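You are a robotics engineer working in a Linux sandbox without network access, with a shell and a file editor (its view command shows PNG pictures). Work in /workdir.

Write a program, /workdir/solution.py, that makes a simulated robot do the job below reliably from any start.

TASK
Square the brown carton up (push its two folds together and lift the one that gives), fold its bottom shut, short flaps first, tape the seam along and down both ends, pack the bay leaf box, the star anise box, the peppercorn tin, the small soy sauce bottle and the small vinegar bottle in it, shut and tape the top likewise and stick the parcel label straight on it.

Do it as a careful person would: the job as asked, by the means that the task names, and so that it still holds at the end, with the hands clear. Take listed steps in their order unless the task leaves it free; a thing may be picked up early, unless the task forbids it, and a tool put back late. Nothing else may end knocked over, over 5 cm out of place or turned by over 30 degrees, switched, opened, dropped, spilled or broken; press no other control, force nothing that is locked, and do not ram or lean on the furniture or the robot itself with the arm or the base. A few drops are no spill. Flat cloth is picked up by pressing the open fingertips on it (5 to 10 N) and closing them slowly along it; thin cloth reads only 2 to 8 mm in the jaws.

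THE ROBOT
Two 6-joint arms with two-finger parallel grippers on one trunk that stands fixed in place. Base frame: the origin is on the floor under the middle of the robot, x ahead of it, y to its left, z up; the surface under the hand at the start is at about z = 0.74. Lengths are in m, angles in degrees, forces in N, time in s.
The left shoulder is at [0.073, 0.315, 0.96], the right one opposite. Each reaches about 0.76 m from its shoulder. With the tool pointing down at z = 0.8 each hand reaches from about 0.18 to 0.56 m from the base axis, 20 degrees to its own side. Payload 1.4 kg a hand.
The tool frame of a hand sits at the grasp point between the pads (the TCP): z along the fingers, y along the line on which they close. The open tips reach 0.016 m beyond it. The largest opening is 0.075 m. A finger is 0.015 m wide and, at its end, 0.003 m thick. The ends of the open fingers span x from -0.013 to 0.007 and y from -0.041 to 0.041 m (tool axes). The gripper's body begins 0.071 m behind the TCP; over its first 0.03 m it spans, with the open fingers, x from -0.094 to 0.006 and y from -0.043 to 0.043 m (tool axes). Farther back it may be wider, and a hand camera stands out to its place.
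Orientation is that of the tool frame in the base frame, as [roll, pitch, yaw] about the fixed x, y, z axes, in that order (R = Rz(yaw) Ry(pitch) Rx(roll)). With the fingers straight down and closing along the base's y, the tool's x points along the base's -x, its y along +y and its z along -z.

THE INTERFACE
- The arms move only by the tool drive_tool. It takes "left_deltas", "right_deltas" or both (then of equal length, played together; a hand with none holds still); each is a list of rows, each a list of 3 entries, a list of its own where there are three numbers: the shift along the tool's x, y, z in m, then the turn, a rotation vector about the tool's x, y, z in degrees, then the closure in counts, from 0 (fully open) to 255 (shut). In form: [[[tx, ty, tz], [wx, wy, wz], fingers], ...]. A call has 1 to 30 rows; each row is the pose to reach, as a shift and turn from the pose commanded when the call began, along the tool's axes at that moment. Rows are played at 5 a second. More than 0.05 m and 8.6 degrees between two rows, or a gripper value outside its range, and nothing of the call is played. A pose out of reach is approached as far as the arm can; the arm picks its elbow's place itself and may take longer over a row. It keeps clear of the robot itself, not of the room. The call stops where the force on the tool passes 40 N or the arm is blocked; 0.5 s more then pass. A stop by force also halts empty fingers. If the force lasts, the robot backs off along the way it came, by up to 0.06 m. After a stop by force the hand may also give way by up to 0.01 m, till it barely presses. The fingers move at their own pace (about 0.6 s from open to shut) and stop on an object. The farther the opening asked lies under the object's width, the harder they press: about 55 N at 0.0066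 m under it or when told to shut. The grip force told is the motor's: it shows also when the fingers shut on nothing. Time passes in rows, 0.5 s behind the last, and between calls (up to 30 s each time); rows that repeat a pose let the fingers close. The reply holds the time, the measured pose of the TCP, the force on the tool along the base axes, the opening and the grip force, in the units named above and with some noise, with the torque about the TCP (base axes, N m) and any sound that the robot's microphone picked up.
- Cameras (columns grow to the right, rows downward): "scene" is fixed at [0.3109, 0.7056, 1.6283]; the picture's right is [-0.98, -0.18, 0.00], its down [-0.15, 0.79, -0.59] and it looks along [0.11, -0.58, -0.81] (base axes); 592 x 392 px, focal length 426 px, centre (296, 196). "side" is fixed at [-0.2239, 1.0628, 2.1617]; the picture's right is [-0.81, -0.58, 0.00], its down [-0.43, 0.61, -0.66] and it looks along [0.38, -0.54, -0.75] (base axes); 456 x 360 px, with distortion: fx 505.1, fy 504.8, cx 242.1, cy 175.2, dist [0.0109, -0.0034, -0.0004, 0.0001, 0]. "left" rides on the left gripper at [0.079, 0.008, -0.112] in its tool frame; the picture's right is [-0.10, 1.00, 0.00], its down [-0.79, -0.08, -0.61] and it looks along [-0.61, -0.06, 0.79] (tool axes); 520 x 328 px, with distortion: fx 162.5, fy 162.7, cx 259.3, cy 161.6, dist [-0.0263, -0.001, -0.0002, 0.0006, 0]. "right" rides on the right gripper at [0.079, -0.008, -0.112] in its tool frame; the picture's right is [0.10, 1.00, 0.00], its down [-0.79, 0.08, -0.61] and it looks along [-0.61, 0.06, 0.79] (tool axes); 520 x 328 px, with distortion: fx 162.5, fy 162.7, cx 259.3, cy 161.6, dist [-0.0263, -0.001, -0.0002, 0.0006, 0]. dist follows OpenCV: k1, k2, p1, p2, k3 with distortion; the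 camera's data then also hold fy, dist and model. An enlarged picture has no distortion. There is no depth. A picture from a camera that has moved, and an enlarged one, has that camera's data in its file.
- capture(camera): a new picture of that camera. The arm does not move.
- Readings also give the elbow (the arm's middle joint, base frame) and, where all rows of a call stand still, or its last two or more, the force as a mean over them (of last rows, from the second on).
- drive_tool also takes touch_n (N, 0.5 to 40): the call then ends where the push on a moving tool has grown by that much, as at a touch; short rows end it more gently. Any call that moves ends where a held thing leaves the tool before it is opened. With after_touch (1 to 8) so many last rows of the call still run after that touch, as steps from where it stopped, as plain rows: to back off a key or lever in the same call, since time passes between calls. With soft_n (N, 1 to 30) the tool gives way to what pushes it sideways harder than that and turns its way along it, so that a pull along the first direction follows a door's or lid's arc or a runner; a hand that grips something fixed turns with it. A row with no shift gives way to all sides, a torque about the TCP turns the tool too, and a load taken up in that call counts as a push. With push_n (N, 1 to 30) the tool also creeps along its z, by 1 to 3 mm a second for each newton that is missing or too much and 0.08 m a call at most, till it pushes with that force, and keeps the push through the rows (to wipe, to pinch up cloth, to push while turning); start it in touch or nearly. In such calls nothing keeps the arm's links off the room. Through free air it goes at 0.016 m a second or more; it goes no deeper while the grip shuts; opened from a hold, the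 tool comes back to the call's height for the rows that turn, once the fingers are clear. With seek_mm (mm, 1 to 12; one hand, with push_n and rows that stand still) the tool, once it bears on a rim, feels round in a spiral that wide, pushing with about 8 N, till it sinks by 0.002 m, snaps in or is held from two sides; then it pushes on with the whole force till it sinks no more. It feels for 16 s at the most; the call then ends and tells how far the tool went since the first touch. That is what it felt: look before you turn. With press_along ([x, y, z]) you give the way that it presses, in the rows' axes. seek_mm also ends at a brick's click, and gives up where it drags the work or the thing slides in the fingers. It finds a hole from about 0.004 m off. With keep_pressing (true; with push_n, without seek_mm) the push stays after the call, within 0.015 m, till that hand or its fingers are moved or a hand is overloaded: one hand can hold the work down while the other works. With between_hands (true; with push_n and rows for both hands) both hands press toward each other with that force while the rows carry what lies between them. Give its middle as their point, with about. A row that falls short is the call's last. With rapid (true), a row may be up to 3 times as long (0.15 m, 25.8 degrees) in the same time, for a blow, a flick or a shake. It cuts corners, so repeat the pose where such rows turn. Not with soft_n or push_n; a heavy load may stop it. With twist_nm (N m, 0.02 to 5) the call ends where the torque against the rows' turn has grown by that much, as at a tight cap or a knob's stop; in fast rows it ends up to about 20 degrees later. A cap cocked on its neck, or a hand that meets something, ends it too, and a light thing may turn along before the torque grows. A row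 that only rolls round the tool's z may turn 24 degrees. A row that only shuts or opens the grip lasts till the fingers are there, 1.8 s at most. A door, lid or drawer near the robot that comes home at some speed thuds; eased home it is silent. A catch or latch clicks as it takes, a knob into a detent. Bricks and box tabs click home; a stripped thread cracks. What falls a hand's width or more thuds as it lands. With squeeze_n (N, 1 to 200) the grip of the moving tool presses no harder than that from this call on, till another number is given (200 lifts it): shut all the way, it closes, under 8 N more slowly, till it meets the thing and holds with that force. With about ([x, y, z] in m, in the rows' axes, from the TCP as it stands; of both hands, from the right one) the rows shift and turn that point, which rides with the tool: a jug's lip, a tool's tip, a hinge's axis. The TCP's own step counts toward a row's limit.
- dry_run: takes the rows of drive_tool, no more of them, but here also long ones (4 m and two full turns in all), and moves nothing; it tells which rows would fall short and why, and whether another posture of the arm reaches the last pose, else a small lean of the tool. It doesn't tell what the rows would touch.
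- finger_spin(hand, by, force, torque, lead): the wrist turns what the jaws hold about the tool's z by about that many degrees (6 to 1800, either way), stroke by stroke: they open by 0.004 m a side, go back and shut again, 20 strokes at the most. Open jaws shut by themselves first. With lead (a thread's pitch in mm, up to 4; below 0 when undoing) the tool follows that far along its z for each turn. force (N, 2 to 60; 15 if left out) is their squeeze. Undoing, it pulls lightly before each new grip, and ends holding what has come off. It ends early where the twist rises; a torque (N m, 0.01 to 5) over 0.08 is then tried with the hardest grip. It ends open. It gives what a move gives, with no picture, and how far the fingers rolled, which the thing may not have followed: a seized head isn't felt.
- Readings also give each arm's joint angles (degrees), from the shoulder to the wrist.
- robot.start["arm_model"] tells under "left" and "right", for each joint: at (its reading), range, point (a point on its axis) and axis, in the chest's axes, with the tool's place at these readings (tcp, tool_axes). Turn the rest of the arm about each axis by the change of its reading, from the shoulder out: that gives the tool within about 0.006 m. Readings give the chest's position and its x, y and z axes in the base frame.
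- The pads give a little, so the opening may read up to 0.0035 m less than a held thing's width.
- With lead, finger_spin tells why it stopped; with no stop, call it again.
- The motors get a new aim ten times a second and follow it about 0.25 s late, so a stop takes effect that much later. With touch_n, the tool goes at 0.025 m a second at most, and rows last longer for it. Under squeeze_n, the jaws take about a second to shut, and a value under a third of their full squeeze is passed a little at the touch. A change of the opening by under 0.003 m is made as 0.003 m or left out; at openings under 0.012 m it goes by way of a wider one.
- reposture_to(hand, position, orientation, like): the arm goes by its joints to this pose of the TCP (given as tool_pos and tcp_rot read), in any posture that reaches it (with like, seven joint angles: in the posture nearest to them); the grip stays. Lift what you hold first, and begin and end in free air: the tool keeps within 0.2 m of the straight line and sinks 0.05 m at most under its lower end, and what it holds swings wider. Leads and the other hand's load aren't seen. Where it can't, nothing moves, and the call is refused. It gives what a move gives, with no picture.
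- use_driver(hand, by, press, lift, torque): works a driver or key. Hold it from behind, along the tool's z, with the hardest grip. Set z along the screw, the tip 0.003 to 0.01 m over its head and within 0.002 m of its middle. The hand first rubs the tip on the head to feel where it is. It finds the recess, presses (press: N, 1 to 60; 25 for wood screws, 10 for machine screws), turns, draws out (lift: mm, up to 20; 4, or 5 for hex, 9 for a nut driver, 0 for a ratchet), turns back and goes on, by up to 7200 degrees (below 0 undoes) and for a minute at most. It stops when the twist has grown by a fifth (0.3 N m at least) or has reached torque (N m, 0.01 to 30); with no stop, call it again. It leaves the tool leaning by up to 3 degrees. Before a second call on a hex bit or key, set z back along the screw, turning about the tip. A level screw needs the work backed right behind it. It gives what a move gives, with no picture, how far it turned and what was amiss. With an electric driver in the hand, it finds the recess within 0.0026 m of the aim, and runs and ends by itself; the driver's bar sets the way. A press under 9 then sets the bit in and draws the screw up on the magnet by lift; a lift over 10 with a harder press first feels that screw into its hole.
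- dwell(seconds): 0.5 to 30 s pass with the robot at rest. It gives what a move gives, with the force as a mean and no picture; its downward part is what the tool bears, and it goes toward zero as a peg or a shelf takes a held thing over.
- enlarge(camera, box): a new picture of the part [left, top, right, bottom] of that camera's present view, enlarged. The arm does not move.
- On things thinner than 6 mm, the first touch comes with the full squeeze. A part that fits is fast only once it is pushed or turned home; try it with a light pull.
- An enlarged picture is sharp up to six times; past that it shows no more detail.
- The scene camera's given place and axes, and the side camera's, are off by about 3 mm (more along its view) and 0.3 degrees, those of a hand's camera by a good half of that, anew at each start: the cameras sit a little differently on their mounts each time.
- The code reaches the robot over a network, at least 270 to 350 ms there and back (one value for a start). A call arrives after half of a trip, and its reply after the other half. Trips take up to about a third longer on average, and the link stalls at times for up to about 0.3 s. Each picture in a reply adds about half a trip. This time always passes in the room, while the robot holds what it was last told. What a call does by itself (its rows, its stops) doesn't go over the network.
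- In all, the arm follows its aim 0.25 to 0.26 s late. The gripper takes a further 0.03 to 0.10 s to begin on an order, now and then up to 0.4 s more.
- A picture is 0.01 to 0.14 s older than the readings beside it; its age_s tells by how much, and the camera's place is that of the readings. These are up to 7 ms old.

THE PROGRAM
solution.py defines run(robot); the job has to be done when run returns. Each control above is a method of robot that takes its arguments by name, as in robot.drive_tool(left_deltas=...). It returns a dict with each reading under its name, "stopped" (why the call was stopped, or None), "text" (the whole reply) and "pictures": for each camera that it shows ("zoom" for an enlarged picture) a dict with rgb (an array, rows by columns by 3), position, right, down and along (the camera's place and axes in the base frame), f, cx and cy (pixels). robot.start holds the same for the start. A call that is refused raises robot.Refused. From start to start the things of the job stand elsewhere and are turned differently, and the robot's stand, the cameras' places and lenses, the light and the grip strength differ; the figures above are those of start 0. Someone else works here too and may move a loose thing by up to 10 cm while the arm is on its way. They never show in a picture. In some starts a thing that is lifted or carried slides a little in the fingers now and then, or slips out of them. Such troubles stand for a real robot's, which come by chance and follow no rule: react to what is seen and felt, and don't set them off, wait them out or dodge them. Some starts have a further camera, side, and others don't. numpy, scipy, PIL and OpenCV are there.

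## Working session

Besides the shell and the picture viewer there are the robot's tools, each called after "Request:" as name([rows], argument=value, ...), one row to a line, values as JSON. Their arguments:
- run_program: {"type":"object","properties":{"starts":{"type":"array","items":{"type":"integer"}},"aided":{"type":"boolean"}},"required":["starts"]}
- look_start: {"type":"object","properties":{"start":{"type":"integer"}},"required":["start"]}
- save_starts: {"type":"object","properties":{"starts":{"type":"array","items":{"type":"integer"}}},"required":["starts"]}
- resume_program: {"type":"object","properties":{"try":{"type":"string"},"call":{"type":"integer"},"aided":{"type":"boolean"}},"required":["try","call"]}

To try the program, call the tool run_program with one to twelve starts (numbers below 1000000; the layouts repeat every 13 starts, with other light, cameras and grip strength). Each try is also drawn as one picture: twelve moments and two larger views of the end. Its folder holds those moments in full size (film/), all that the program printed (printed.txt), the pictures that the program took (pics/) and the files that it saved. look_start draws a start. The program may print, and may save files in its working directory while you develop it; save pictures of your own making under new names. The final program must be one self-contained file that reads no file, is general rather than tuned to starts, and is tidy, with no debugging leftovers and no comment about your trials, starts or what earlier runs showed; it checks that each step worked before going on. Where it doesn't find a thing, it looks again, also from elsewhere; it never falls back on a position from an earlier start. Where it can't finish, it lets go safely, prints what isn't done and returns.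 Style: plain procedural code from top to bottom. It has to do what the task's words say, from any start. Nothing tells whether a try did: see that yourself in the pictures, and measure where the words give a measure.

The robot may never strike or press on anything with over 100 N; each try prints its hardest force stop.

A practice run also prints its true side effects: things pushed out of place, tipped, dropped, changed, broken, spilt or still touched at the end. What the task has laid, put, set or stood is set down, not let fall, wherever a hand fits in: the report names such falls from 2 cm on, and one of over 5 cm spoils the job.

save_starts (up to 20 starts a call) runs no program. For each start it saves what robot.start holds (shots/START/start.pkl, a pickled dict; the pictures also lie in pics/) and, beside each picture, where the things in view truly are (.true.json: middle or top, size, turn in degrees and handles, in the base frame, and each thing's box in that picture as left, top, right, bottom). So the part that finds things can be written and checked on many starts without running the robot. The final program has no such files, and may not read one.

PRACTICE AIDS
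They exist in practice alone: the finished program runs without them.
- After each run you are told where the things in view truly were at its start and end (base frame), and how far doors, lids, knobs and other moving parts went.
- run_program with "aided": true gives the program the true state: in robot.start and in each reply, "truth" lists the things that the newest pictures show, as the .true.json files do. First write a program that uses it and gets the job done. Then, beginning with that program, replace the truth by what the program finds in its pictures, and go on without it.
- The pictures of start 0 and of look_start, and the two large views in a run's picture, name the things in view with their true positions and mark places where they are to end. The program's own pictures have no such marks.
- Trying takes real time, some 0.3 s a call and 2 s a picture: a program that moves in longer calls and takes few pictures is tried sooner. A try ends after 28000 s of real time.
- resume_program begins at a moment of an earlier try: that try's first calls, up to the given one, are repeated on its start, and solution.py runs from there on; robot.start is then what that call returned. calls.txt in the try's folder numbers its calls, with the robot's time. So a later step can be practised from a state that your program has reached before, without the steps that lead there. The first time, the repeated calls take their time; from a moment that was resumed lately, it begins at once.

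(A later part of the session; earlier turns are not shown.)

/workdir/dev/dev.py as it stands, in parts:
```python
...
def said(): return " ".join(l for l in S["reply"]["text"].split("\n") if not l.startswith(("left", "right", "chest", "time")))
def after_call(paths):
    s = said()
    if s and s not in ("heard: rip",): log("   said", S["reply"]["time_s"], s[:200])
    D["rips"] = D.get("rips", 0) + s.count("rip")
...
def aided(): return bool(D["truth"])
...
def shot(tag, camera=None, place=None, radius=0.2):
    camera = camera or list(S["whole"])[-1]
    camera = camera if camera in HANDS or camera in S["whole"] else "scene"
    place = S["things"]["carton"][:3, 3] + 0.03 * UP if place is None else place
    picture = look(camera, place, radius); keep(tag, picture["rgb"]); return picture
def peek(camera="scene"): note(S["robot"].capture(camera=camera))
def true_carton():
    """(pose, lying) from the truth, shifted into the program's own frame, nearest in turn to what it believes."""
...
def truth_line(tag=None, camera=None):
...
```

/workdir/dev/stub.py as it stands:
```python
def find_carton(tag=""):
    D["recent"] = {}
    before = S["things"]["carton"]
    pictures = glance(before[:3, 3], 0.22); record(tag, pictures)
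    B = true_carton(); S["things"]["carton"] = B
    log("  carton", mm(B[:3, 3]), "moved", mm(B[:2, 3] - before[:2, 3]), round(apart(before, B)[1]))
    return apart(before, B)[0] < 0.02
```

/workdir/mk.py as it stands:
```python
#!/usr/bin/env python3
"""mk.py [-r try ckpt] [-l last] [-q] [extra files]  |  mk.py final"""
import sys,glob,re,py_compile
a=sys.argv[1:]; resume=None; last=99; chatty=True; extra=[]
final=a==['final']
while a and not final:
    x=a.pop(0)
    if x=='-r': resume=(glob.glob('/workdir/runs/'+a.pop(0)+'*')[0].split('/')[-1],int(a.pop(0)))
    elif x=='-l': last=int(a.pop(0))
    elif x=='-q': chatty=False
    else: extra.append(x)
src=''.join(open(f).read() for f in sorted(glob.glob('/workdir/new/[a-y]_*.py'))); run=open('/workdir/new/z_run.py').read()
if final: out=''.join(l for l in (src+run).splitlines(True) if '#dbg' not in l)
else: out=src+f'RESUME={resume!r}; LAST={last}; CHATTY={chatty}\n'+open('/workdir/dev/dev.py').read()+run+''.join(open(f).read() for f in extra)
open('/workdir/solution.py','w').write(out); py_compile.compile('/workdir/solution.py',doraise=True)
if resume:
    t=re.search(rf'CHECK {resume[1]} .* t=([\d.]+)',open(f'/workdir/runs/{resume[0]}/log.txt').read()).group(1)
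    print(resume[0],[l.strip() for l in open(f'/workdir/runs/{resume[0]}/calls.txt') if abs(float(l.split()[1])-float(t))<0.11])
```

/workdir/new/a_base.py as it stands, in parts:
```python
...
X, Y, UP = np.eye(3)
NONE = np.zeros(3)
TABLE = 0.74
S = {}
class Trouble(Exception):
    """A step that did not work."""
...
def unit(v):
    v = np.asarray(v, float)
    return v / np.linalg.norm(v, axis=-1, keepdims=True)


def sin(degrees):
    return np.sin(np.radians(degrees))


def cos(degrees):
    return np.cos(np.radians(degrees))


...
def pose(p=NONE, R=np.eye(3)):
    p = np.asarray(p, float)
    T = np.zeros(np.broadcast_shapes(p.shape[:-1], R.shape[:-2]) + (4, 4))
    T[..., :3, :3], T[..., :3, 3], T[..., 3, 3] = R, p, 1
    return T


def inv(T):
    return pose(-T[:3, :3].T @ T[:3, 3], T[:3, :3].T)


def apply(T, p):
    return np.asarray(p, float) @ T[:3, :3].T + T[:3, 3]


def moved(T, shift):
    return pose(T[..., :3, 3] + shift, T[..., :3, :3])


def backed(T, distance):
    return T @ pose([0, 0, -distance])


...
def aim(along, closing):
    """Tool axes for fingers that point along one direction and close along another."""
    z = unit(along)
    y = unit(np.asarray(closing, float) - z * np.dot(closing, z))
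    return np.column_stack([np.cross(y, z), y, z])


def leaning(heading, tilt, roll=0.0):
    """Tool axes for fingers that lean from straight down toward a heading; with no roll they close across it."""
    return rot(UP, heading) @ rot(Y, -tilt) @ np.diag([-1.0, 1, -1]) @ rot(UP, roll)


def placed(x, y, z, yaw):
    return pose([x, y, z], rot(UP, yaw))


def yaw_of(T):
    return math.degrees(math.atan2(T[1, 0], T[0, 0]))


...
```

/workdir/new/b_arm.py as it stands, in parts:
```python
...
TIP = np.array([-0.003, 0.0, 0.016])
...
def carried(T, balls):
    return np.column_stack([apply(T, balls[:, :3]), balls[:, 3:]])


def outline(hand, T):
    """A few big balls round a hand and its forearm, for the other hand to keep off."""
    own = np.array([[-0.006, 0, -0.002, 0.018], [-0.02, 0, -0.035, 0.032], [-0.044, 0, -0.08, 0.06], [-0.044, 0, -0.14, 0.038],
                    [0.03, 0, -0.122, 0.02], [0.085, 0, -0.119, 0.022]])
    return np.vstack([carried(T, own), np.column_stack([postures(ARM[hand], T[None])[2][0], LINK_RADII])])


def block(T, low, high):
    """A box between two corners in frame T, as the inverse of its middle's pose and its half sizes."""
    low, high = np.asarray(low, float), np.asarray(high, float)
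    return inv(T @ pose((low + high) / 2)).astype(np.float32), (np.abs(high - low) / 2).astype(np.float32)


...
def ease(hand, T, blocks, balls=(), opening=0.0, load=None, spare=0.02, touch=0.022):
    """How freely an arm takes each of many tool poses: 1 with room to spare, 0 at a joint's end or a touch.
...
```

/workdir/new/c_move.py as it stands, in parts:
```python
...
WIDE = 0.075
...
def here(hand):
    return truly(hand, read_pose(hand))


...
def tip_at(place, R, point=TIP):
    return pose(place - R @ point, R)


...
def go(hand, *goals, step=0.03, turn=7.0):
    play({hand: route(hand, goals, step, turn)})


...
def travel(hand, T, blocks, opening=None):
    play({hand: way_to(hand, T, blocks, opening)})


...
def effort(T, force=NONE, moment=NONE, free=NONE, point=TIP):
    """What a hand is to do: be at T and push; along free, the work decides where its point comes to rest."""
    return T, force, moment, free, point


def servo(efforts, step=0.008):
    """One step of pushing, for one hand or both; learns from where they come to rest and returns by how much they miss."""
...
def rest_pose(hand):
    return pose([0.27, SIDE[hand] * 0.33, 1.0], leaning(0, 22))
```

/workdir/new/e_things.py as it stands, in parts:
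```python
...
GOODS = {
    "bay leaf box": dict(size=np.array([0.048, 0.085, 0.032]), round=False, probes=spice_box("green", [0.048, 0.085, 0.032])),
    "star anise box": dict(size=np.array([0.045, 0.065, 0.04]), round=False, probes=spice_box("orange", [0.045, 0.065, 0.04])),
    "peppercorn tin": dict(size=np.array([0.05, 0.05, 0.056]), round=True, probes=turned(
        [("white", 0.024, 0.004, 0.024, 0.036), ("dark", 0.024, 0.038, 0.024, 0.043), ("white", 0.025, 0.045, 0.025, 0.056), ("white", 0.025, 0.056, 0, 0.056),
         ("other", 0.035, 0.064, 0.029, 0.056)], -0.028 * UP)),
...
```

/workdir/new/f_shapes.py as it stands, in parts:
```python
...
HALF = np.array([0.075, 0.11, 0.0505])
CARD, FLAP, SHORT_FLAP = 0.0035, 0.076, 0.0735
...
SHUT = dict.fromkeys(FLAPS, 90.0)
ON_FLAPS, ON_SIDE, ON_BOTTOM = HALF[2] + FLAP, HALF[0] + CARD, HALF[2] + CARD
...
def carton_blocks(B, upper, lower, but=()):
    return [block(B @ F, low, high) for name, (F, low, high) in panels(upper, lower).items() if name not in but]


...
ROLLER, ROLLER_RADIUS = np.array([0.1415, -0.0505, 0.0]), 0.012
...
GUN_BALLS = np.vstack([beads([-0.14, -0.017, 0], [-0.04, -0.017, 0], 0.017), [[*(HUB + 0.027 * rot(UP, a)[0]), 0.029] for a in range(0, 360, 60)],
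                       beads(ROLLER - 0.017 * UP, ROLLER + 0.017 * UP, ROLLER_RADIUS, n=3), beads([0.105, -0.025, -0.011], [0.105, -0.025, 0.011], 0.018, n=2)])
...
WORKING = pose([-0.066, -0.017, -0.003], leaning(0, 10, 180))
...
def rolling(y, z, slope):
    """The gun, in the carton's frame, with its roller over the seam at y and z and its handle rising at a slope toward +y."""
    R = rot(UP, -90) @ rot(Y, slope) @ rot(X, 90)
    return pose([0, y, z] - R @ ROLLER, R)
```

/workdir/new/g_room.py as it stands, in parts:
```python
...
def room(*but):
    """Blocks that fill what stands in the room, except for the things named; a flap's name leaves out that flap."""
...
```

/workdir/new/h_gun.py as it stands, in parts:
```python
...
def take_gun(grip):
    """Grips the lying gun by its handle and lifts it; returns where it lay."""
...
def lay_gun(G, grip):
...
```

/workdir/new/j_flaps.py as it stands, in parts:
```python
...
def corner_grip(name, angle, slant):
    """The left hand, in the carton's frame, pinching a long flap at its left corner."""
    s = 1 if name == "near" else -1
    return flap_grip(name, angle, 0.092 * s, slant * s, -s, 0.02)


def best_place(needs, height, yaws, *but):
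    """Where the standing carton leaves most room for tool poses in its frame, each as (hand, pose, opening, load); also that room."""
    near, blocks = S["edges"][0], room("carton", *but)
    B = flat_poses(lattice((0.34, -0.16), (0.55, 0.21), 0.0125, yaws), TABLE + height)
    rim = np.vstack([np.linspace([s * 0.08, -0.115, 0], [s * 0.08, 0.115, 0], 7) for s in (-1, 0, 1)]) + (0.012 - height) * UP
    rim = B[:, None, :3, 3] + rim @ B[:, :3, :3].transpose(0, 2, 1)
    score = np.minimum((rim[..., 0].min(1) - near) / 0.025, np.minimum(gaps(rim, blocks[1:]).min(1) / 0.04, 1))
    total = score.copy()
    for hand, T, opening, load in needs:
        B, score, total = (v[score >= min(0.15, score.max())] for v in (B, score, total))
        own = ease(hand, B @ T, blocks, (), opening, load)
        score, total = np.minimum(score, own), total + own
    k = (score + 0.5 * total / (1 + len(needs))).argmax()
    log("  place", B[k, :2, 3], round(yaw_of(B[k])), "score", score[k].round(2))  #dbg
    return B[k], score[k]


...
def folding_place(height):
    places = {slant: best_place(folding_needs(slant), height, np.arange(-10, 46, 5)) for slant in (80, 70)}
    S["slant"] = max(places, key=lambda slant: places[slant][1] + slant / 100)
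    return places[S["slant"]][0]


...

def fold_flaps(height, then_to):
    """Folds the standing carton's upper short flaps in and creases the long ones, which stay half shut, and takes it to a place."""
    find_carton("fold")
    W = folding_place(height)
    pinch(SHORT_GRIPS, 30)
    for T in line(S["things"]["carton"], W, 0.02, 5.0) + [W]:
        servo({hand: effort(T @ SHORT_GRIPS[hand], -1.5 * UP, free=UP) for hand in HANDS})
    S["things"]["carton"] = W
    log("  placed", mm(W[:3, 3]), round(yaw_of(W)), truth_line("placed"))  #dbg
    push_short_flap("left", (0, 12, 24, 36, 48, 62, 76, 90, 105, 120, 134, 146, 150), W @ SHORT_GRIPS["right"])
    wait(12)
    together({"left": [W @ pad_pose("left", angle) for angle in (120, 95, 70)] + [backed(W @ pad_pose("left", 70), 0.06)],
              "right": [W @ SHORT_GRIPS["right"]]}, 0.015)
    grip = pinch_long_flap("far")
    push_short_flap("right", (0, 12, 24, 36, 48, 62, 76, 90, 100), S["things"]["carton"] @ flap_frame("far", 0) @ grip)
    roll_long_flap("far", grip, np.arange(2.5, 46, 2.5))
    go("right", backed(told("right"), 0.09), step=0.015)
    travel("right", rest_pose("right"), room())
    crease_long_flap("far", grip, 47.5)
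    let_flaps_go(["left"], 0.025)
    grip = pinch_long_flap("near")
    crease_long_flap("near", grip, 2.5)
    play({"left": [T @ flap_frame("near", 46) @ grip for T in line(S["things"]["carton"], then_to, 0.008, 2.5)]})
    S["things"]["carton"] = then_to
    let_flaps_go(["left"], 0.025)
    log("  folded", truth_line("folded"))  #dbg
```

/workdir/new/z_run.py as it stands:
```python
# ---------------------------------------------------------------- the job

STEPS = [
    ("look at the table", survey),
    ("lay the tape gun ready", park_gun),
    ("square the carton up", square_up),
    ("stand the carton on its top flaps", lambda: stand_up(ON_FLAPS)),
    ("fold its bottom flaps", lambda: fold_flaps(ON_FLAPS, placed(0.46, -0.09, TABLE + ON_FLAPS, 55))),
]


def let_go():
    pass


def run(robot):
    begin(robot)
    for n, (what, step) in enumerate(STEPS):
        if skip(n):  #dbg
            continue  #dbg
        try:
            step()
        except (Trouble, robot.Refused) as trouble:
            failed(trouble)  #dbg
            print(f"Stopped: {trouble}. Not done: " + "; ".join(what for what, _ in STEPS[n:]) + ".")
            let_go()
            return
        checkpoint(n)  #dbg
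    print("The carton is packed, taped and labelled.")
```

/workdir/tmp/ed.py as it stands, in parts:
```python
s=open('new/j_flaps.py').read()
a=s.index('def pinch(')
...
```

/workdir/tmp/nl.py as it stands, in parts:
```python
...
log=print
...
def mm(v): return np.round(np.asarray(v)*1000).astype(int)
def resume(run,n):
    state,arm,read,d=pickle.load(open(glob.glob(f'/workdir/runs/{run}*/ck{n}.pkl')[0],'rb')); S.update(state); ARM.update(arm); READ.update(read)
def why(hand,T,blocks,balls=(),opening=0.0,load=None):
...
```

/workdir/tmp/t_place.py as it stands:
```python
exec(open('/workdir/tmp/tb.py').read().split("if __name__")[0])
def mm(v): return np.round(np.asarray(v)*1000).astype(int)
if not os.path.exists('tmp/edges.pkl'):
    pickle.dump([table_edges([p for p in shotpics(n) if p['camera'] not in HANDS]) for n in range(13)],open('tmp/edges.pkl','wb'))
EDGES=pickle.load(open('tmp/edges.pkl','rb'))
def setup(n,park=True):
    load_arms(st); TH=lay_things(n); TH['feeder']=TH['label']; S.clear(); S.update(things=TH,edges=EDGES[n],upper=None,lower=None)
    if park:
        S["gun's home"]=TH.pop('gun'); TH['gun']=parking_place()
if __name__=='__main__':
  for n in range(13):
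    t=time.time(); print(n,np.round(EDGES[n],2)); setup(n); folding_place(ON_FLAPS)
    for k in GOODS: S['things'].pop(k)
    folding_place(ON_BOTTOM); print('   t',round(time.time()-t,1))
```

```bash
cd /workdir
cat > new/k_tape.py <<'EOF'
# ---------------------------------------------------------------- taping a seam

TOP, END = HALF[2] + CARD, HALF[1] + CARD
TAPE_DOWN = 0.058
GUN_WAY = [(-END - 0.035, TOP - TAPE_DOWN, 86), (-END - ROLLER_RADIUS, TOP + 0.02, 86), (0.0, TOP + ROLLER_RADIUS, 75),
           (0.07, TOP + ROLLER_RADIUS, 40), (END + ROLLER_RADIUS, TOP, 40), (END + ROLLER_RADIUS, TOP - TAPE_DOWN, 40)]
STEADIES = np.array([tip_at([0.035, y, TOP], leaning(way, tilt, roll)) for y in (0.05, 0.015, -0.02) for way in (-90, -120, -150, 180)
                     for tilt in (12, 25, 38) for roll in range(-180, 180, 30)])


def on_roof(above):
    """The left hand, in the carton's frame, with a fingertip on each long flap."""
    return tip_at([0, 0.08, TOP + above], aim([0, -sin(47), -cos(47)], X))


def gun_outline(B, *stop):
    T = B @ rolling(*stop) @ WORKING
    return np.vstack([outline("right", T), carried(B @ rolling(*stop), GUN_BALLS)])


def steadying(B):
    """The left hand's pose for holding the carton down beside the seam while the gun is at its left end, and the room it has."""
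    balls = np.vstack([gun_outline(B, *stop) for stop in GUN_WAY[3:]])
    blocks = room("carton", "gun") + carton_blocks(B, SHUT, SHUT)
    score = np.min([ease("left", T, blocks, balls) for T in (B @ STEADIES, moved(B @ STEADIES, 0.04 * UP))], 0)
    k = (score + 3 * STEADIES[:, 1, 3] - 0.5 * STEADIES[:, 2, 2]).argmax()
    return STEADIES[k], score[k]


def taping_place(height):
    load = carried(inv(WORKING), GUN_BALLS)
    needs = [("right", rolling(*stop) @ WORKING, 0.022, load) for stop in GUN_WAY[::-1]]
    needs += [("left", T, 0.045, None) for T in (on_roof(0), on_roof(0.09), backed(corner_grip("near", 46, S["slant"]), 0.06))]

    def between_hands(B):
        first = ease("left", B @ on_roof(0)[None], (), np.vstack([gun_outline(B, *stop) for stop in GUN_WAY[:3]]), 0.045)[0]
        log("     ", B[:2, 3], round(yaw_of(B)), first.round(2), steadying(B)[1].round(2)) if S.get("verbose") else None  #dbg
        return min(first, steadying(B)[1])

    return best_place(needs, height, np.arange(20, 81, 5), between_hands)[0]


EOF
python3 - <<'EOF'
s=open('new/j_flaps.py').read()
s=s.replace('''def best_place(needs, height, yaws, *but):
    """Where the standing carton leaves most room for tool poses in its frame, each as (hand, pose, opening, load); also that room."""
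    near, blocks = S["edges"][0], room("carton", *but)''','''def best_place(needs, height, yaws, further=None):
    """Where the standing carton leaves most room for tool poses in its frame, each as (hand, pose, opening, load); also that room.

    The best few places are also judged by the function further."""
    near, blocks = S["edges"][0], room("carton")''')
s=s.replace('''    k = (score + 0.5 * total / (1 + len(needs))).argmax()
''','''    bonus = 0.5 * total / (1 + len(needs))
    if further:
        few = np.argsort(-score - bonus)[:60:3]
        B, score, bonus = B[few], np.minimum(score[few], [further(T) for T in B[few]]), bonus[few]
    k = (score + bonus).argmax()
''')
open('new/j_flaps.py','w').write(s)
EOF
cat > tmp/q.py <<'EOF'
exec(open('/workdir/tmp/t_place.py').read().split("if __name__=='__main__':\n  for")[0])
for n in range(13):
    t=time.time(); print(n,np.round(EDGES[n],2)); setup(n); S['slant']=80; S['verbose']=n in (8,)
    B=taping_place(ON_FLAPS); T,sc=steadying(B); print('    steady',mm(apply(T,TIP)),T[:3,2].round(2),sc.round(2))
    for k in GOODS: S['things'].pop(k)
    S['verbose']=0
    B=taping_place(ON_BOTTOM); T,sc=steadying(B); print('    steady',mm(apply(T,TIP)),T[:3,2].round(2),sc.round(2),'t',round(time.time()-t,1))
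EOF
python3 tmp/q.py 2>&1 | grep -v parking
```

```text
0 [ 0.27 -0.69]
  place [ 0.503 -0.135] 25 score -0.5
    steady [ 35 -20  54] [ 0.   -0.62 -0.79] -0.5
  place [ 0.515 -0.122] 20 score -0.5
    steady [35 50 54] [-0.31 -0.53 -0.79] -0.5 t 1.8
1 [ 0.27 -0.65]
  place [ 0.503 -0.135] 25 score -0.5
    steady [ 35 -20  54] [ 0.   -0.62 -0.79] -0.5
  place [ 0.515 -0.072] 20 score -0.51
    steady [35 50 54] [ 0.   -0.42 -0.91] -0.51 t 1.9
2 [ 0.32 -0.62]
  place [ 0.528 -0.085] 35 score -0.51
    steady [35 50 54] [ 0.   -0.42 -0.91] -0.51
  place [ 0.515 -0.122] 20 score -0.5
    steady [35 50 54] [-0.31 -0.53 -0.79] -0.5 t 1.6
3 [ 0.23 -0.53]
  place [ 0.453 -0.085] 20 score -0.51
    steady [35 50 54] [-0.31 -0.53 -0.79] -0.51
  place [ 0.44 -0.06] 25 score -0.34
    steady [35 50 54] [-0.31 -0.53 -0.79] -0.34 t 3.0
4 [ 0.22 -0.69]
  place [ 0.44 -0.11] 30 score -0.43
    steady [35 50 54] [-0.31 -0.53 -0.79] -0.43
  place [ 0.44  -0.097] 25 score -0.34
    steady [35 50 54] [-0.31 -0.53 -0.79] -0.34 t 2.6
5 [ 0.22 -0.71]
  place [ 0.453 -0.11 ] 30 score -0.47
    steady [35 50 54] [-0.31 -0.53 -0.79] -0.47
  place [ 0.453 -0.16 ] 25 score -0.34
    steady [35 50 54] [-0.31 -0.53 -0.79] -0.34 t 2.3
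6 [ 0.22 -0.73]
  place [ 0.44 -0.11] 30 score -0.43
    steady [35 50 54] [-0.31 -0.53 -0.79] -0.43
  place [ 0.453 -0.122] 25 score -0.34
    steady [35 50 54] [-0.31 -0.53 -0.79] -0.34 t 2.6
7 [ 0.22 -0.7 ]
  place [ 0.453 -0.035] 25 score -0.51
    steady [35 50 54] [-0.31 -0.53 -0.79] -0.51
  place [ 0.428 -0.122] 25 score -0.34
    steady [35 50 54] [-0.31 -0.53 -0.79] -0.34 t 2.7
8 [ 0.22 -0.54]
      [ 0.44  -0.072] 25 1.0 -1.16
      [ 0.428 -0.06 ] 20 1.0 -0.62
      [ 0.453 -0.06 ] 20 1.0 -0.59
      [ 0.415 -0.072] 20 1.0 -0.88
      [ 0.453 -0.085] 25 1.0 -1.16
      [ 0.44  -0.085] 30 1.0 -0.48
      [ 0.428 -0.072] 25 1.0 -1.16
      [ 0.428 -0.06 ] 25 1.0 -0.94
      [ 0.465 -0.085] 20 1.0 -0.58
      [ 0.428 -0.085] 25 1.0 -0.51
      [ 0.453 -0.047] 20 1.0 -0.69
      [ 0.453 -0.06 ] 25 1.0 -1.16
      [ 0.465 -0.097] 25 1.0 -1.16
      [ 0.453 -0.097] 35 1.0 -0.71
      [ 0.403 -0.085] 20 1.0 -1.16
      [ 0.453 -0.085] 35 1.0 -0.6
      [ 0.453 -0.035] 20 1.0 -0.55
      [ 0.453 -0.022] 20 1.0 -0.52
      [ 0.453 -0.097] 25 1.0 -1.16
      [ 0.465 -0.097] 30 1.0 -0.53
  place [ 0.44  -0.085] 30 score -0.48
    steady [35 50 54] [-0.31 -0.53 -0.79] -0.48
  place [ 0.453 -0.085] 30 score -0.34
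    steady [35 50 54] [-0.31 -0.53 -0.79] -0.34 t 4.1
9 [ 0.32 -0.73]
  place [ 0.515 -0.11 ] 35 score -0.53
    steady [35 50 54] [-0.21 -0.37 -0.91] -0.53
  place [ 0.515 -0.122] 20 score -0.5
    steady [35 50 54] [-0.31 -0.53 -0.79] -0.5 t 1.7
10 [ 0.22 -0.6 ]
  place [ 0.453 -0.122] 30 score -0.48
    steady [35 50 54] [-0.31 -0.53 -0.79] -0.48
  place [ 0.465 -0.16 ] 25 score -0.38
    steady [35 50 54] [-0.31 -0.53 -0.79] -0.38 t 1.9
11 [ 0.26 -0.59]
  place [ 0.44 -0.11] 30 score -0.43
    steady [35 50 54] [-0.31 -0.53 -0.79] -0.43
  place [ 0.453 -0.097] 25 score -0.34
    steady [35 50 54] [-0.31 -0.53 -0.79] -0.34 t 2.6
12 [ 0.27 -0.68]
  place [ 0.428 -0.16 ] 25 score -0.5
    steady [35 50 54] [-0.31 -0.53 -0.79] -0.5
  place [ 0.478 -0.06 ] 20 score -0.51
    steady [35 15 54] [-0.21 -0.37 -0.91] -0.51 t 2.0
```

```bash
cd /workdir; cat > tmp/q.py <<'EOF'
exec(open('/workdir/tmp/t_place.py').read().split("if __name__=='__main__':\n  for")[0])
STEADIES = np.array([tip_at([x, y, TOP], leaning(way, tilt, roll)) for x in (0.035,0.06) for y in (0.05, 0.01, -0.03,-0.07) for way in (-90, -120, -150, 180,150)
                     for tilt in (12, 25, 38,48) for roll in range(-180, 180, 30)])
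load = carried(inv(WORKING), GUN_BALLS); tb=[block(pose(),[0.2,-1,0.6],[1.2,1,TABLE])]
for h in (ON_FLAPS,ON_BOTTOM):
  R=[]
  for x in (0.42,0.45,0.48,0.51):
    for y in (-0.16,-0.13,-0.1,-0.07,-0.04,0):
      for w in (30,40,50,60,70,80):
        B=placed(x,y,TABLE+h,w)
        s0=ease('right',B@np.array([rolling(*s)@WORKING for s in GUN_WAY]),tb,(),0.022,load)
        if s0.min()<0.1: continue
        s1=ease('left',B@np.array([on_roof(0),on_roof(0.09),backed(corner_grip("near",46,80),0.06)]),tb,np.vstack([gun_outline(B,*s) for s in GUN_WAY[:1]]),0.045).min()
        balls=np.vstack([gun_outline(B,*s) for s in GUN_WAY[3:]])
        s=ease('left',B@STEADIES,tb+carton_blocks(B,SHUT,SHUT),balls); k=s.argmax()
        R.append((round(min(s0.min(),s1,s.max()),2),x,y,w,s0.round(1),round(s1,2),round(s.max(),2),mm(apply(STEADIES[k],TIP))[:2],STEADIES[k][:3,2].round(2)))
  print(h); [print('  ',*r) for r in sorted(R,key=lambda r:-r[0])[:14]]
EOF
python3 tmp/q.py 2>&1 | grep -v parking
```

```text
0.1265
   0.83 0.48 -0.16 40 [1. 1. 1. 1. 1. 1.] 0.9 0.83 [60 50] [-0.37 -0.64 -0.67]
   0.83 0.48 -0.13 40 [1. 1. 1. 1. 1. 1.] 0.89 0.83 [60 50] [-0.37 -0.64 -0.67]
   0.83 0.48 -0.13 50 [0.9 0.9 1.  1.  1.  0.9] 0.87 0.83 [60 50] [-0.37 -0.64 -0.67]
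   0.83 0.51 -0.16 50 [0.9 0.9 1.  1.  0.9 0.8] 0.91 0.83 [60 50] [-0.37 -0.64 -0.67]
   0.83 0.51 -0.13 50 [0.9 0.9 1.  1.  1.  0.9] 0.89 0.83 [60 50] [-0.37 -0.64 -0.67]
   0.83 0.51 -0.1 50 [1. 1. 1. 1. 1. 1.] 0.88 0.83 [60 50] [-0.37 -0.64 -0.67]
   0.83 0.51 -0.07 50 [1. 1. 1. 1. 1. 1.] 0.83 0.83 [60 50] [-0.37 -0.64 -0.67]
   0.81 0.48 -0.16 50 [0.9 0.9 1.  0.9 0.9 0.8] 0.9 0.83 [60 50] [-0.37 -0.64 -0.67]
   0.81 0.48 -0.1 60 [0.9 0.9 1.  0.9 0.9 0.8] 0.84 0.91 [60 50] [-0.64 -0.37 -0.67]
   0.8 0.48 -0.1 50 [1.  1.  1.  1.  0.8 0.8] 0.82 0.83 [60 50] [-0.37 -0.64 -0.67]
   0.79 0.51 -0.04 50 [1. 1. 1. 1. 1. 1.] 0.79 0.83 [60 50] [-0.37 -0.64 -0.67]
   0.78 0.45 -0.16 50 [0.9 0.9 1.  0.9 0.8 0.8] 0.88 0.83 [60 50] [-0.37 -0.64 -0.67]
   0.78 0.48 -0.07 60 [0.9 0.9 1.  1.  1.  0.9] 0.78 0.91 [60 50] [-0.64 -0.37 -0.67]
   0.75 0.48 -0.13 60 [0.8 0.8 1.  0.9 0.9 0.8] 0.89 0.91 [60 50] [-0.64 -0.37 -0.67]
0.054000000000000006
   0.73 0.51 -0.16 40 [1.  1.  1.  0.9 1.  0.8] 0.73 0.82 [60 50] [-0.37 -0.64 -0.67]
   0.71 0.51 -0.16 50 [0.9 0.9 1.  0.8 0.8 0.8] 0.71 0.83 [60 50] [-0.37 -0.64 -0.67]
   0.7 0.51 -0.13 40 [1.  1.  1.  1.  1.  0.9] 0.7 0.83 [60 50] [-0.37 -0.64 -0.67]
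   0.69 0.48 -0.16 40 [1.  1.  1.  0.9 0.9 0.8] 0.69 0.83 [60 50] [-0.37 -0.64 -0.67]
   0.68 0.48 -0.16 50 [0.9 0.9 1.  0.8 0.8 0.7] 0.68 0.83 [60 50] [-0.37 -0.64 -0.67]
   0.68 0.51 -0.13 50 [0.9 0.9 1.  0.9 0.9 0.8] 0.68 0.83 [60 50] [-0.37 -0.64 -0.67]
   0.68 0.51 -0.1 40 [1.  1.  1.  1.  1.  0.9] 0.68 0.83 [60 50] [-0.37 -0.64 -0.67]
   0.67 0.51 -0.13 60 [0.8 0.8 1.  0.8 0.7 0.7] 0.69 0.86 [ 60 -30] [-0.37 -0.64 -0.67]
   0.67 0.51 -0.07 40 [1.  1.  1.  1.  1.  0.9] 0.67 0.69 [60 50] [-0.37 -0.64 -0.67]
   0.66 0.48 -0.13 40 [1.  1.  1.  1.  1.  0.9] 0.66 0.83 [60 50] [-0.37 -0.64 -0.67]
   0.66 0.51 -0.07 70 [0.8 0.8 1.  0.8 0.7 0.7] 0.66 0.94 [60 50] [-0.53 -0.31 -0.79]
   0.65 0.51 -0.1 60 [0.9 0.9 1.  0.8 0.8 0.7] 0.65 0.9 [ 60 -30] [-0.37 -0.64 -0.67]
   0.64 0.45 -0.16 50 [0.9 0.9 1.  0.8 0.8 0.7] 0.64 0.9 [ 60 -30] [-0.37 -0.64 -0.67]
   0.61 0.48 -0.13 60 [0.8 0.8 1.  0.7 0.7 0.6] 0.67 0.91 [60 50] [-0.64 -0.37 -0.67]
```

```bash
cd /workdir; python3 - <<'EOF'
s=open('new/k_tape.py').read()
a=s.index('STEADIES = '); b=s.index('def on_roof')
s=s[:a]+'''STEADIES = np.array([tip_at([x, y, TOP], leaning(way, tilt, roll)) for x in (0.035, 0.048, 0.06) for y in (0.05, 0.01, -0.03) for way in (-120, -150)
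                     for tilt in (38, 48) for roll in range(-180, 180, 30)])


'''+s[b:]
s=s.replace("k = (score + 3 * STEADIES[:, 1, 3] - 0.5 * STEADIES[:, 2, 2]).argmax()","k = (np.minimum(score, 0.65) + 0.2 * score + STEADIES[:, :2, 3] @ [-8, 2]).argmax()")
s=s.replace("np.arange(20, 81, 5), between","np.arange(45, 71, 5), between")
open('new/k_tape.py','w').write(s)
EOF
cat > tmp/q.py <<'EOF'
exec(open('/workdir/tmp/t_place.py').read().split("if __name__=='__main__':\n  for")[0])
out=[]
def log(*a): out.append(' '.join(map(str,a)))
for n in range(13):
    t=time.time(); setup(n); S['slant']=80; out.clear()
    B=taping_place(ON_FLAPS); T,sc=steadying(B); log('steady',mm(apply(T,TIP))[:2],T[2,2].round(2),sc.round(2))
    for k in GOODS: S['things'].pop(k)
    B=taping_place(ON_BOTTOM); T,sc=steadying(B); log('steady',mm(apply(T,TIP))[:2],T[2,2].round(2),sc.round(2)); print(n,*out)
EOF
python3 tmp/q.py 2>&1 | grep -v parking
```

```text
0   place [ 0.49 -0.11] 45 score 0.83 steady [60 50] -0.67 0.83   place [ 0.49 -0.16] 45 score 0.69 steady [60 50] -0.67 0.83
1   place [ 0.49 -0.11] 45 score 0.83 steady [60 50] -0.67 0.83   place [ 0.49 -0.16] 45 score 0.69 steady [60 50] -0.67 0.83
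2   place [ 0.503 -0.097] 45 score 0.83 steady [60 50] -0.67 0.83   place [ 0.528 -0.16 ] 45 score 0.74 steady [60 50] -0.67 0.77
3   place [ 0.453 -0.097] 55 score 0.42 steady [35 10] -0.67 0.67   place [ 0.54 -0.16] 45 score 0.16 steady [60 50] -0.67 0.68
4   place [ 0.44 -0.16] 45 score 0.54 steady [60 50] -0.67 0.83   place [ 0.44 -0.16] 45 score 0.53 steady [48 50] -0.67 0.7
5   place [ 0.453 -0.16 ] 45 score 0.78 steady [60 50] -0.67 0.83   place [ 0.453 -0.16 ] 50 score 0.65 steady [48 50] -0.67 0.83
6   place [ 0.453 -0.16 ] 45 score 0.57 steady [60 50] -0.67 0.83   place [ 0.453 -0.16 ] 45 score 0.57 steady [48 50] -0.67 0.67
7   place [0.465 0.003] 70 score 0.52 steady [35 10] -0.67 0.91   place [ 0.44  -0.147] 45 score 0.4 steady [48 50] -0.67 0.7
8   place [ 0.478 -0.135] 45 score 0.44 steady [60 50] -0.67 0.83   place [ 0.453 -0.135] 55 score 0.42 steady [35 10] -0.67 0.76
9   place [ 0.503 -0.085] 45 score 0.83 steady [60 50] -0.67 0.83   place [ 0.515 -0.16 ] 45 score 0.72 steady [60 50] -0.67 0.83
10   place [ 0.453 -0.16 ] 45 score 0.83 steady [60 50] -0.67 0.83   place [ 0.465 -0.16 ] 45 score 0.66 steady [60 50] -0.67 0.83
11   place [ 0.465 -0.06 ] 60 score 0.74 steady [35 10] -0.67 0.83   place [ 0.465 -0.122] 60 score 0.56 steady [35 10] -0.67 0.86
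12   place [ 0.453 -0.147] 45 score 0.83 steady [60 50] -0.67 0.83   place [ 0.465 -0.16 ] 45 score 0.66 steady [60 50] -0.67 0.83
```

```bash
cd /workdir; cat exp/g5.py | head -30; cut -c1-150 runs/059*/log.txt | head -50; cut -c1-150 runs/060*/log.txt | head -30
```

```text
def run(robot):
    resume(robot,'056_start13'); B=true_standing(); g=gun_grip(1,10); off=np.zeros(3); c=apply(B,[0,-0.11,0.05]); Y=0.1255; Z=0.066
    lo={'left':np.zeros(3)}
    for t,al,w,f in ((42,0.05,0.065,17),(46,0.06,0.055,16),(48,0.07,0.045,14),(48,0.08,0.045,14)):
        S['grip']['left']=counts(w); T=lifted('left',tip(apply(B,[0,al,0.054]),holdR(B,t))); servo({'left':(T,-f*UP,Z3,UP)},lo,tag=f'lean{t}')
    log(inverse('left',T))
    roll_to(B,g,-0.15,0.008,88,Z3,off); roll_to(B,g,-0.125,0.008,88,Z3,off)
    roll_to(B,g,-Y+0.008,0.008,88,(0,3,0),off,(0,1,0))
    for z in (0.025,0.04,0.055,0.067,0.078): roll_to(B,g,-Y+0.008,z,88,(0,3,3),off,(0,1,0))
    shot('edge','side',c,0.12)
    roll_to(B,g,-0.09,0.078,85,(0,3,0),off,UP)
    for y,a in ((-0.075,80),(-0.055,75),(-0.035,75),(-0.015,75)): roll_to(B,g,y,Z+0.006,a,(0,3,-5),off,UP)
    two('top',c,0.13); shot('lefthand','left')
resumed at 467.0 state of 465.8
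lean42 l o=[0 0 0] e=[-1 -1 2] c=[0.47, -0.053] y=24 sh=90 l=92 r=90 f=90 b=90
lean46 l o=[0 1 0] e=[ 2 -8 4] c=[0.471, -0.052] y=25 sh=89 l=92 r=90 f=90 b=90
lean48 l o=[-1 6 0] e=[4 2 5] c=[0.473, -0.05] y=25 sh=89 l=92 r=90 f=90 b=90
lean48 l o=[-3 5 0] e=[-1 0 4] c=[0.473, -0.05] y=25 sh=89 l=92 r=90 f=90 b=90
(array([ 28.6963,  15.4009, 106.1662,  16.9749,  63.2322, -27.0129]), 61.23222174300327)
y=-0.150 z=0.008 a=88 o=[0 0 0] e=[ 0 -0 -6] F=[ 3 -1 -6] c=[0.473, -0.05] y=25 sh=89 l=92 r=90 f=90 b=90 gun_err=[-3 -5 -8]
y=-0.125 z=0.008 a=88 o=[-0 0 4] e=[ 3 -2 4] F=[ 7 -3 -3] c=[0.473, -0.05] y=25 sh=89 l=92 r=90 f=90 b=90 gun_err=[-3 -5 -9]
y=-0.117 z=0.008 a=88 o=[-2 2 2] e=[-0 5 1] F=[ 6 -5 -2] c=[0.473, -0.05] y=25 sh=89 l=92 r=90 f=90 b=90 gun_err=[-3 -8 -8]
y=-0.117 z=0.025 a=88 o=[-2 2 1] e=[13 4 17] F=[ 4 -5 -4] c=[0.472, -0.05] y=25 sh=89 l=92 r=90 f=90 b=90 gun_err=[-3 -8 -9]
y=-0.117 z=0.040 a=88 o=[-11 2 -11] e=[14 5 19] F=[ 4 -4 -2] c=[0.472, -0.05] y=25 sh=89 l=92 r=90 f=90 b=90 gun_err=[-2 -8 -9]
y=-0.117 z=0.055 a=88 o=[-21 2 -24] e=[ 7 17 18] F=[ 4 -2 -0] c=[0.473, -0.05] y=25 sh=89 l=92 r=90 f=90 b=90 gun_err=[-1 -8 -8]
y=-0.117 z=0.067 a=88 o=[-26 2 -37] e=[ 4 21 8] F=[ 6 -2 1] c=[0.472, -0.05] y=25 sh=89 l=92 r=90 f=90 b=90 gun_err=[-2 -6 -9]
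y=-0.117 z=0.078 a=88 o=[-29 2 -40] e=[-5 33 -2] F=[ 2 -2 -4] c=[0.472, -0.05] y=25 sh=89 l=92 r=90 f=90 b=90 gun_err=[-2 -7 -9]
y=-0.090 z=0.078 a=85 o=[-25 2 -38] e=[-0 37 -3] F=[ 2 -2 1] c=[0.472, -0.05] y=25 sh=89 l=92 r=90 f=90 b=90 gun_err=[-2 -7 -8]
y=-0.075 z=0.072 a=80 o=[-25 -24 -38] e=[ 2 22 0] F=[ 1 -1 7] heard: rip c=[0.472, -0.05] y=25 sh=89 l=92 r=90 f=90 b=90 gun_err=[-1 -6 -6]
y=-0.055 z=0.072 a=75 o=[-27 -40 -38] e=[ 4 5 -0] F=[ 1 -0 7] c=[0.472, -0.05] y=25 sh=89 l=92 r=90 f=90 b=90 gun_err=[-0 -7 -5]
y=-0.035 z=0.072 a=75 o=[-29 -40 -38] e=[ 3 -5 -0] F=[ 2 -1 6] c=[0.472, -0.05] y=25 sh=89 l=92 r=90 f=90 b=90 gun_err=[-0 -9 -4]
y=-0.015 z=0.072 a=75 o=[-31 -36 -38] e=[-0 -3 -0] F=[-2 -2 3] heard: rip c=[0.472, -0.05] y=25 sh=89 l=92 r=90 f=90 b=90 gun_err=[ -0 -10 -5]
top
   truth c=[0.402, -0.082, 0.866] yaw=-65.0 tilt=90 z=[0.816, 0.917] lbf=92 lw=89 bbf=90 Fbf=90 bw=91 ltf=1 rbf=90
resumed at 502.8 state of 501.2
y=0.005 z=0.072 a=75 o=[-31 -34 -30] e=[-5 -3 -1] F=[-3 -1 0] heard: rip c=[0.472, -0.05] y=25 sh=89 l=92 r=90 f=90 b=90 gun_err=[ 0 -9 -4]
y=0.020 z=0.072 a=75 o=[-27 -32 -30] e=[-3 1 -1] F=[-2 -2 1] heard: rip c=[0.472, -0.05] y=25 sh=89 l=92 r=90 f=90 b=90 gun_err=[ 0 -10 -5]
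free
   truth c=[0.402, -0.082, 0.866] yaw=-65.0 tilt=90 z=[0.816, 0.917] lbf=92 lw=89 Fbf=90 bbf=90 bw=91 ltf=1 rbf=90
y=0.040 z=0.072 a=70 o=[-25 -33 -30] e=[-2 6 -2] F=[-2 -3 1] heard: rip c=[0.472, -0.05] y=25 sh=89 l=92 r=90 f=90 b=90 gun_err=[ 1 -10 -5]
y=0.060 z=0.072 a=64 o=[-24 -37 -30] e=[-1 3 -4] F=[-4 -5 1] heard: rip c=[0.472, -0.05] y=25 sh=89 l=92 r=90 f=90 b=90 gun_err=[ 2 -10 -3]
y=0.080 z=0.072 a=58 o=[-24 -39 -30] e=[-0 1 -6] F=[-2 -3 2] heard: rip c=[0.472, -0.05] y=25 sh=89 l=92 r=90 f=90 b=90 gun_err=[ 3 -10 -3]
y=0.100 z=0.072 a=52 o=[-24 -40 -30] e=[-3 -6 -9] F=[-3 -3 4] c=[0.472, -0.05] y=25 sh=89 l=92 r=90 f=90 b=90 gun_err=[ 4 -10 -1]
y=0.115 z=0.072 a=48 o=[-22 -35 -30] e=[ -4 -5 -11] F=[-4 -5 3] heard: rip c=[0.472, -0.05] y=25 sh=89 l=92 r=90 f=90 b=90 gun_err=[ 5 -9 -1]
y=0.130 z=0.072 a=45 o=[-19 -32 -30] e=[ -4 -5 -13] F=[-2 -4 3] heard: rip c=[0.472, -0.05] y=25 sh=89 l=92 r=90 f=90 b=90 gun_err=[ 6 -8 -1]
y=0.140 z=0.060 a=45 o=[-16 -28 -30] e=[ -8 -29 -3] F=[-0 -2 2] heard: rip c=[0.472, -0.05] y=25 sh=89 l=92 r=90 f=90 b=90 gun_err=[ 6 -7 1]
y=0.135 z=0.045 a=45 o=[-11 -28 -28] e=[ -5 -30 11] F=[-1 -1 6] c=[0.472, -0.05] y=25 sh=89 l=92 r=90 f=90 b=90 gun_err=[ 5 -4 1]
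y=0.130 z=0.030 a=45 o=[ -7 -28 -36] e=[ 3 -27 24] F=[-3 2 10] c=[0.472, -0.05] y=25 sh=89 l=92 r=90 f=90 b=90 gun_err=[ 5 -5 3]
y=0.130 z=0.015 a=45 o=[ -9 -28 -40] e=[ 9 -28 37] F=[-1 3 14] c=[0.472, -0.05] y=25 sh=89 l=92 r=90 f=90 b=90 gun_err=[ 4 -5 5]
down
   truth c=[0.402, -0.082, 0.866] yaw=-65.0 tilt=90 z=[0.816, 0.917] lbf=92 lw=89 Fbf=90 bbf=90 ltf=1 bw=91 rbf=90
y=0.128 z=0.012 a=55 o=[-15 -28 -40] e=[ 9 -47 39] F=[ 1 4 12] heard: rip c=[0.472, -0.05] y=25 sh=89 l=92 r=90 f=90 b=90 gun_err=[ 3 -6 6]
y=0.128 z=0.012 a=65 o=[-22 -28 -40] e=[ 15 -48 46] F=[-0 2 13] heard: rip c=[0.472, -0.05] y=25 sh=89 l=92 r=90 f=90 b=90 gun_err=[ 1 -10 4]
y=0.128 z=0.012 a=75 o=[-32 -28 -40] e=[ 23 -38 56] F=[-0 0 12] heard: rip c=[0.473, -0.05] y=25 sh=89 l=92 r=90 f=90 b=90 gun_err=[ 1 -13 1]
y=0.128 z=0.012 a=85 o=[-40 -28 -40] e=[ 28 -23 62] F=[-1 -0 6] heard: rip c=[0.473, -0.05] y=25 sh=89 l=92 r=90 f=90 b=90 gun_err=[ 0 -11 -2]
cut
   truth c=[0.403, -0.082, 0.866] yaw=-65.0 tilt=90 z=[0.816, 0.917] lbf=92 Fbf=90 lw=89 bbf=90 rbf=90 ltf=1 bw=91
```

```bash
cd /workdir; sed -i 's/few = np.argsort(-score - bonus)\[:60:3\]/few = np.argsort(-score - bonus)[:150:5]/' new/j_flaps.py
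cat >> new/k_tape.py <<'EOF'
def press_roof():
    """Presses both long flaps shut with the left hand, and keeps them so."""
    for _ in range(4):
        travel("left", S["things"]["carton"] @ on_roof(0.095), room(), WIDE)
        if find_carton("roof"):
            break
    B = S["things"]["carton"]
    go("left", B @ on_roof(0.065), step=0.015)
    for above, force, S["opening"]["left"] in ((0.055, 0, WIDE), (0.04, 2, WIDE), (0.03, 7, WIDE), (0.02, 11, 0.065), (0.01, 14, 0.055), (0, 17, 0.045), (0, 17, 0.045)):
        miss = servo({"left": effort(B @ on_roof(above), -force * UP, free=UP * (above == 0))})["left"]
    log("  roof", mm(miss), truth_line("roof"))  #dbg
    if abs(miss[2]) > 0.012:
        raise Trouble("the long flaps do not lie flat")
    S["upper"] = dict(SHUT)


def roll_to(y, z, slope, way, force):
    """Takes the gun's roller to y and z over the seam, pushing along a way; returns the y and z where it has got to."""
    B = S["things"]["carton"]
    G, way = B @ rolling(y, z, slope), B[:3, :3] @ way
    T = G @ WORKING
    moment = np.cross(apply(G, ROLLER) - T[:3, 3], force * way)
    S["trim"]["right"] = S["trim"]["right"] - way * (way @ S["trim"]["right"])
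    miss = servo({"right": effort(T, force * way, moment, way, apply(inv(WORKING), ROLLER))}, 0.012)["right"] @ B[:3, :3]
    log("  roll", mm([y, z]), round(slope), round(force, 1), "at", mm(miss + [0, y, z]), "trim", mm(S["trim"]["right"] @ B[:3, :3]), true_roller(), said())  #dbg
    return np.array([y, z]) + miss[1:]


def tape_seam():
    """Lays one strip of tape up the carton's right end, along the seam and down its left end."""
    lay = take_gun(WORKING)
    press_roof()
    B, low, rim, level = S["things"]["carton"], TOP - TAPE_DOWN, END + ROLLER_RADIUS, TOP + ROLLER_RADIUS
    travel("right", B @ rolling(*GUN_WAY[0]) @ WORKING, room())
    for y in (-rim - 0.02, -rim - 0.008):
        roll_to(y, low, 86, NONE, 0)
    for force in (2, 5, 5):
        wall = roll_to(-rim, low, 86, Y, force)[0]
    for z in np.arange(low + 0.01, TOP + 0.04, 0.01):
        y = roll_to(wall, z, 86, Y, np.interp(z, [TOP - 0.03, TOP], [5, 3]))[0]
        if y > wall + 0.012:
            break
    for y in np.linspace(y, 0.0, 6):
        roll_to(y, level, np.interp(y, [-0.1, -0.03], [86, 75]), -UP, 5)
    truth_line("half")  #dbg
    go("left", here("left"), backed(here("left"), 0.1), step=0.015)
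    travel("left", rest_pose("left"), room(), 0.0)
    for y in np.linspace(0.0, 0.07, 5)[1:]:
        top = roll_to(y, level, np.interp(y, [0, 0.07], [75, 40]), -UP, 5)[1]
    hold = B @ steadying(B)[0]
    travel("left", moved(hold, 0.04 * UP), room())
    for above, force in ((0.015, 0), (0, 6), (0, 16)):
        servo({"left": effort(moved(hold, above * UP), -force * UP, free=UP * (above == 0))})
    for y in np.arange(0.085, rim + 0.04, 0.008):
        wall, z = roll_to(y, top, 40, -UP, 3.5)
        if z < top - 0.008:
            break
    truth_line("edge")  #dbg
    for z in np.linspace(z, top - level + low, 6):
        wall = roll_to(wall, z, 40, -Y, 4.5)[0]
    truth_line("down")  #dbg
    for slope in (48, 56, 64):
        roll_to(wall, z, slope, -Y, 4.5)
    truth_line("cut")  #dbg
    roll_to(wall + 0.02, z, 50, NONE, 0)
    go("left", here("left"), backed(here("left"), 0.08), step=0.015)
    travel("left", rest_pose("left"), room())
    go("right", B @ rolling(wall + 0.03, TOP + 0.07, 50) @ WORKING, step=0.015)
    lay_gun(lay, WORKING)
    truth_line("taped"); shot("taped", "scene", radius=0.16); shot("taped", "side", radius=0.16)  #dbg


EOF
cat >> dev/dev.py <<'EOF'
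def true_roller():
    if not (aided() and CHATTY): return ""
    D["recent"] = {}; peek(list(S["whole"])[-1]); t = D["recent"].get("red tape gun"); B = true_carton()
    if not t or B is None: return ""
    G = here("right") @ inv(WORKING); c = np.array(t["centre"]); d = np.array(t["handles"][0]) - c
    R = Rot.align_vectors([unit(d), G[:3, 2]], [unit([-0.094, -0.017, 0]), [0, 0, 1]], [100, 1])[0].as_matrix()
    return f"true {mm(apply(inv(B), c + D['shift'] + R @ ROLLER))} box {mm(apply(inv(S['things']['carton']), B[:3, 3])[:2])}"
EOF
python3 - <<'EOF'
s=open('new/z_run.py').read()
s=s.replace('placed(0.46, -0.09, TABLE + ON_FLAPS, 55))),\n','placed(0.46, -0.09, TABLE + ON_FLAPS, 55))),\n    ("tape its bottom", tape_seam),\n')
s=s.replace('fold_flaps(ON_FLAPS, placed(0.46, -0.09, TABLE + ON_FLAPS, 55))','fold_flaps(ON_FLAPS)')
open('new/z_run.py','w').write(s)
s=open('new/j_flaps.py').read()
s=s.replace("def fold_flaps(height, then_to):","def fold_flaps(height):").replace("and takes it to a place.","and takes it to where it is taped.")
s=s.replace("    W = folding_place(height)\n","    W, then_to = folding_place(height), taping_place(height)\n")
open('new/j_flaps.py','w').write(s)
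s=open('dev/dev.py').read()
s=s.replace('''    if s and s not in ("heard: rip",): log(''','''    if s and s not in ("heard: rip",) and "roll_to" not in [f.name for f in traceback.extract_stack()]: log(''')
open('dev/dev.py','w').write(s)
EOF
./mk.py -r 076 4 dev/stub.py
```

```text
076_start0 ['263 614.6 s dwell']
```

Request:
resume_program(try="076_start0", call=263, aided=true)

```text
start 0: the program ran to its end; ended at 798 s after 124 calls; force stops 0; side effects: none; picture: runs/077_start0/film.png
truly, at the start (base frame, m): brown carton middle [0.419, 0.047, 0.742], turned -91.0 degrees; bay leaf box middle [0.67, 0.404, 0.76], turned 139.0 degrees; brown carton inside top [0.375, 0.048, 0.818], turned -91.0 degrees; star anise box middle [0.585, 0.306, 0.764], turned 139.0 degrees; peppercorn tin middle [0.497, 0.33, 0.772], turned 139.0 degrees; small soy sauce bottle middle [0.633, 0.49, 0.784], turned 139.0 degrees; small vinegar bottle middle [0.564, 0.41, 0.784], turned 139.0 degrees; parcel label middle [0.461, -0.459, 0.815], turned -94.0 degrees; label feeder middle [0.487, -0.461, 0.777], turned -94.0 degrees; red tape gun middle [0.469, -0.287, 0.769], turned -4.0 degrees; brown carton right bottom flap middle [0.33, -0.136, 0.744], turned to -0.0 degrees (shut 90.0, open 0.0); brown carton back bottom flap middle [0.327, -0.101, 0.751], turned to 0.0 degrees (shut 90.0, open 0.0); brown carton back wall middle [0.416, -0.103, 0.751], turned to 178.0 degrees (shut 90.0, open 0.0); brown carton back top flap middle [0.504, -0.105, 0.751], turned to 0.0 degrees (shut 90.0, open 0.0)
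truly, at the end (base frame, m): brown carton middle [0.438, -0.153, 0.866], turned -32.0 degrees; bay leaf box middle [0.67, 0.404, 0.76], turned 139.0 degrees; brown carton inside top [0.479, -0.088, 0.911], turned -32.0 degrees; star anise box middle [0.585, 0.306, 0.764], turned 139.0 degrees; peppercorn tin middle [0.497, 0.33, 0.772], turned 139.0 degrees; small soy sauce bottle middle [0.633, 0.49, 0.784], turned 139.0 degrees; small vinegar bottle middle [0.564, 0.41, 0.784], turned 139.0 degrees; parcel label middle [0.461, -0.459, 0.815], turned -94.0 degrees; red tape gun middle [0.326, -0.599, 0.769], turned 33.0 degrees; label feeder middle [0.487, -0.461, 0.777], turned -94.0 degrees; brown carton left wall middle [0.385, -0.028, 0.866], turned to 89.6 degrees (shut 90.0, open 0.0); brown carton left bottom flap middle [0.417, -0.049, 0.912], turned to 91.6 degrees (shut 90.0, open 0.0); goods tray middle [0.596, 0.383, 0.746], turned 139.0 degrees; brown carton left top flap middle [0.385, -0.028, 0.782], turned to 0.1 degrees (shut 90.0, open 0.0); brown carton back wall middle [0.521, -0.023, 0.866], turned to 90.4 degrees (shut 90.0, open 0.0); brown carton back bottom flap middle [0.501, -0.055, 0.917], turned to 89.9 degrees (shut 90.0, open 0.0)
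truly, parts that move: brown carton right bottom flap turns from 90 (shut) to 0 (open) degrees: -0 at the start, -1.1 to 103 on the way, 89.8 at the end; brown carton back bottom flap turns from 90 (shut) to 0 (open) degrees: 0 at the start, -0.1 to 89.9 on the way, 89.9 at the end; brown carton back wall turns from 90 (shut) to 0 (open) degrees: 178 at the start, 89.3 to 178 on the way, 90.4 at the end; brown carton back top flap turns from 90 (shut) to 0 (open) degrees: 0 at the start, 0 to 2.6 on the way, 0.2 at the end; brown carton front bottom flap turns from 90 (shut) to 0 (open) degrees: 0.4 at the start, -1.9 to 90.3 on the way, 90.2 at the end; brown carton right wall turns from 90 (shut) to 0 (open) degrees: 84.8 at the start, 84.8 to 90.7 on the way, 89.6 at the end; brown carton left bottom flap turns from 90 (shut) to 0 (open) degrees: 0.2 at the start, 0.2 to 151.2 on the way, 91.6 at the end; brown carton left wall turns from 90 (shut) to 0 (open) degrees: 84.8 at the start, 84.8 to 90.7 on the way, 89.6 at the end
The carton is packed, taped and labelled.
```

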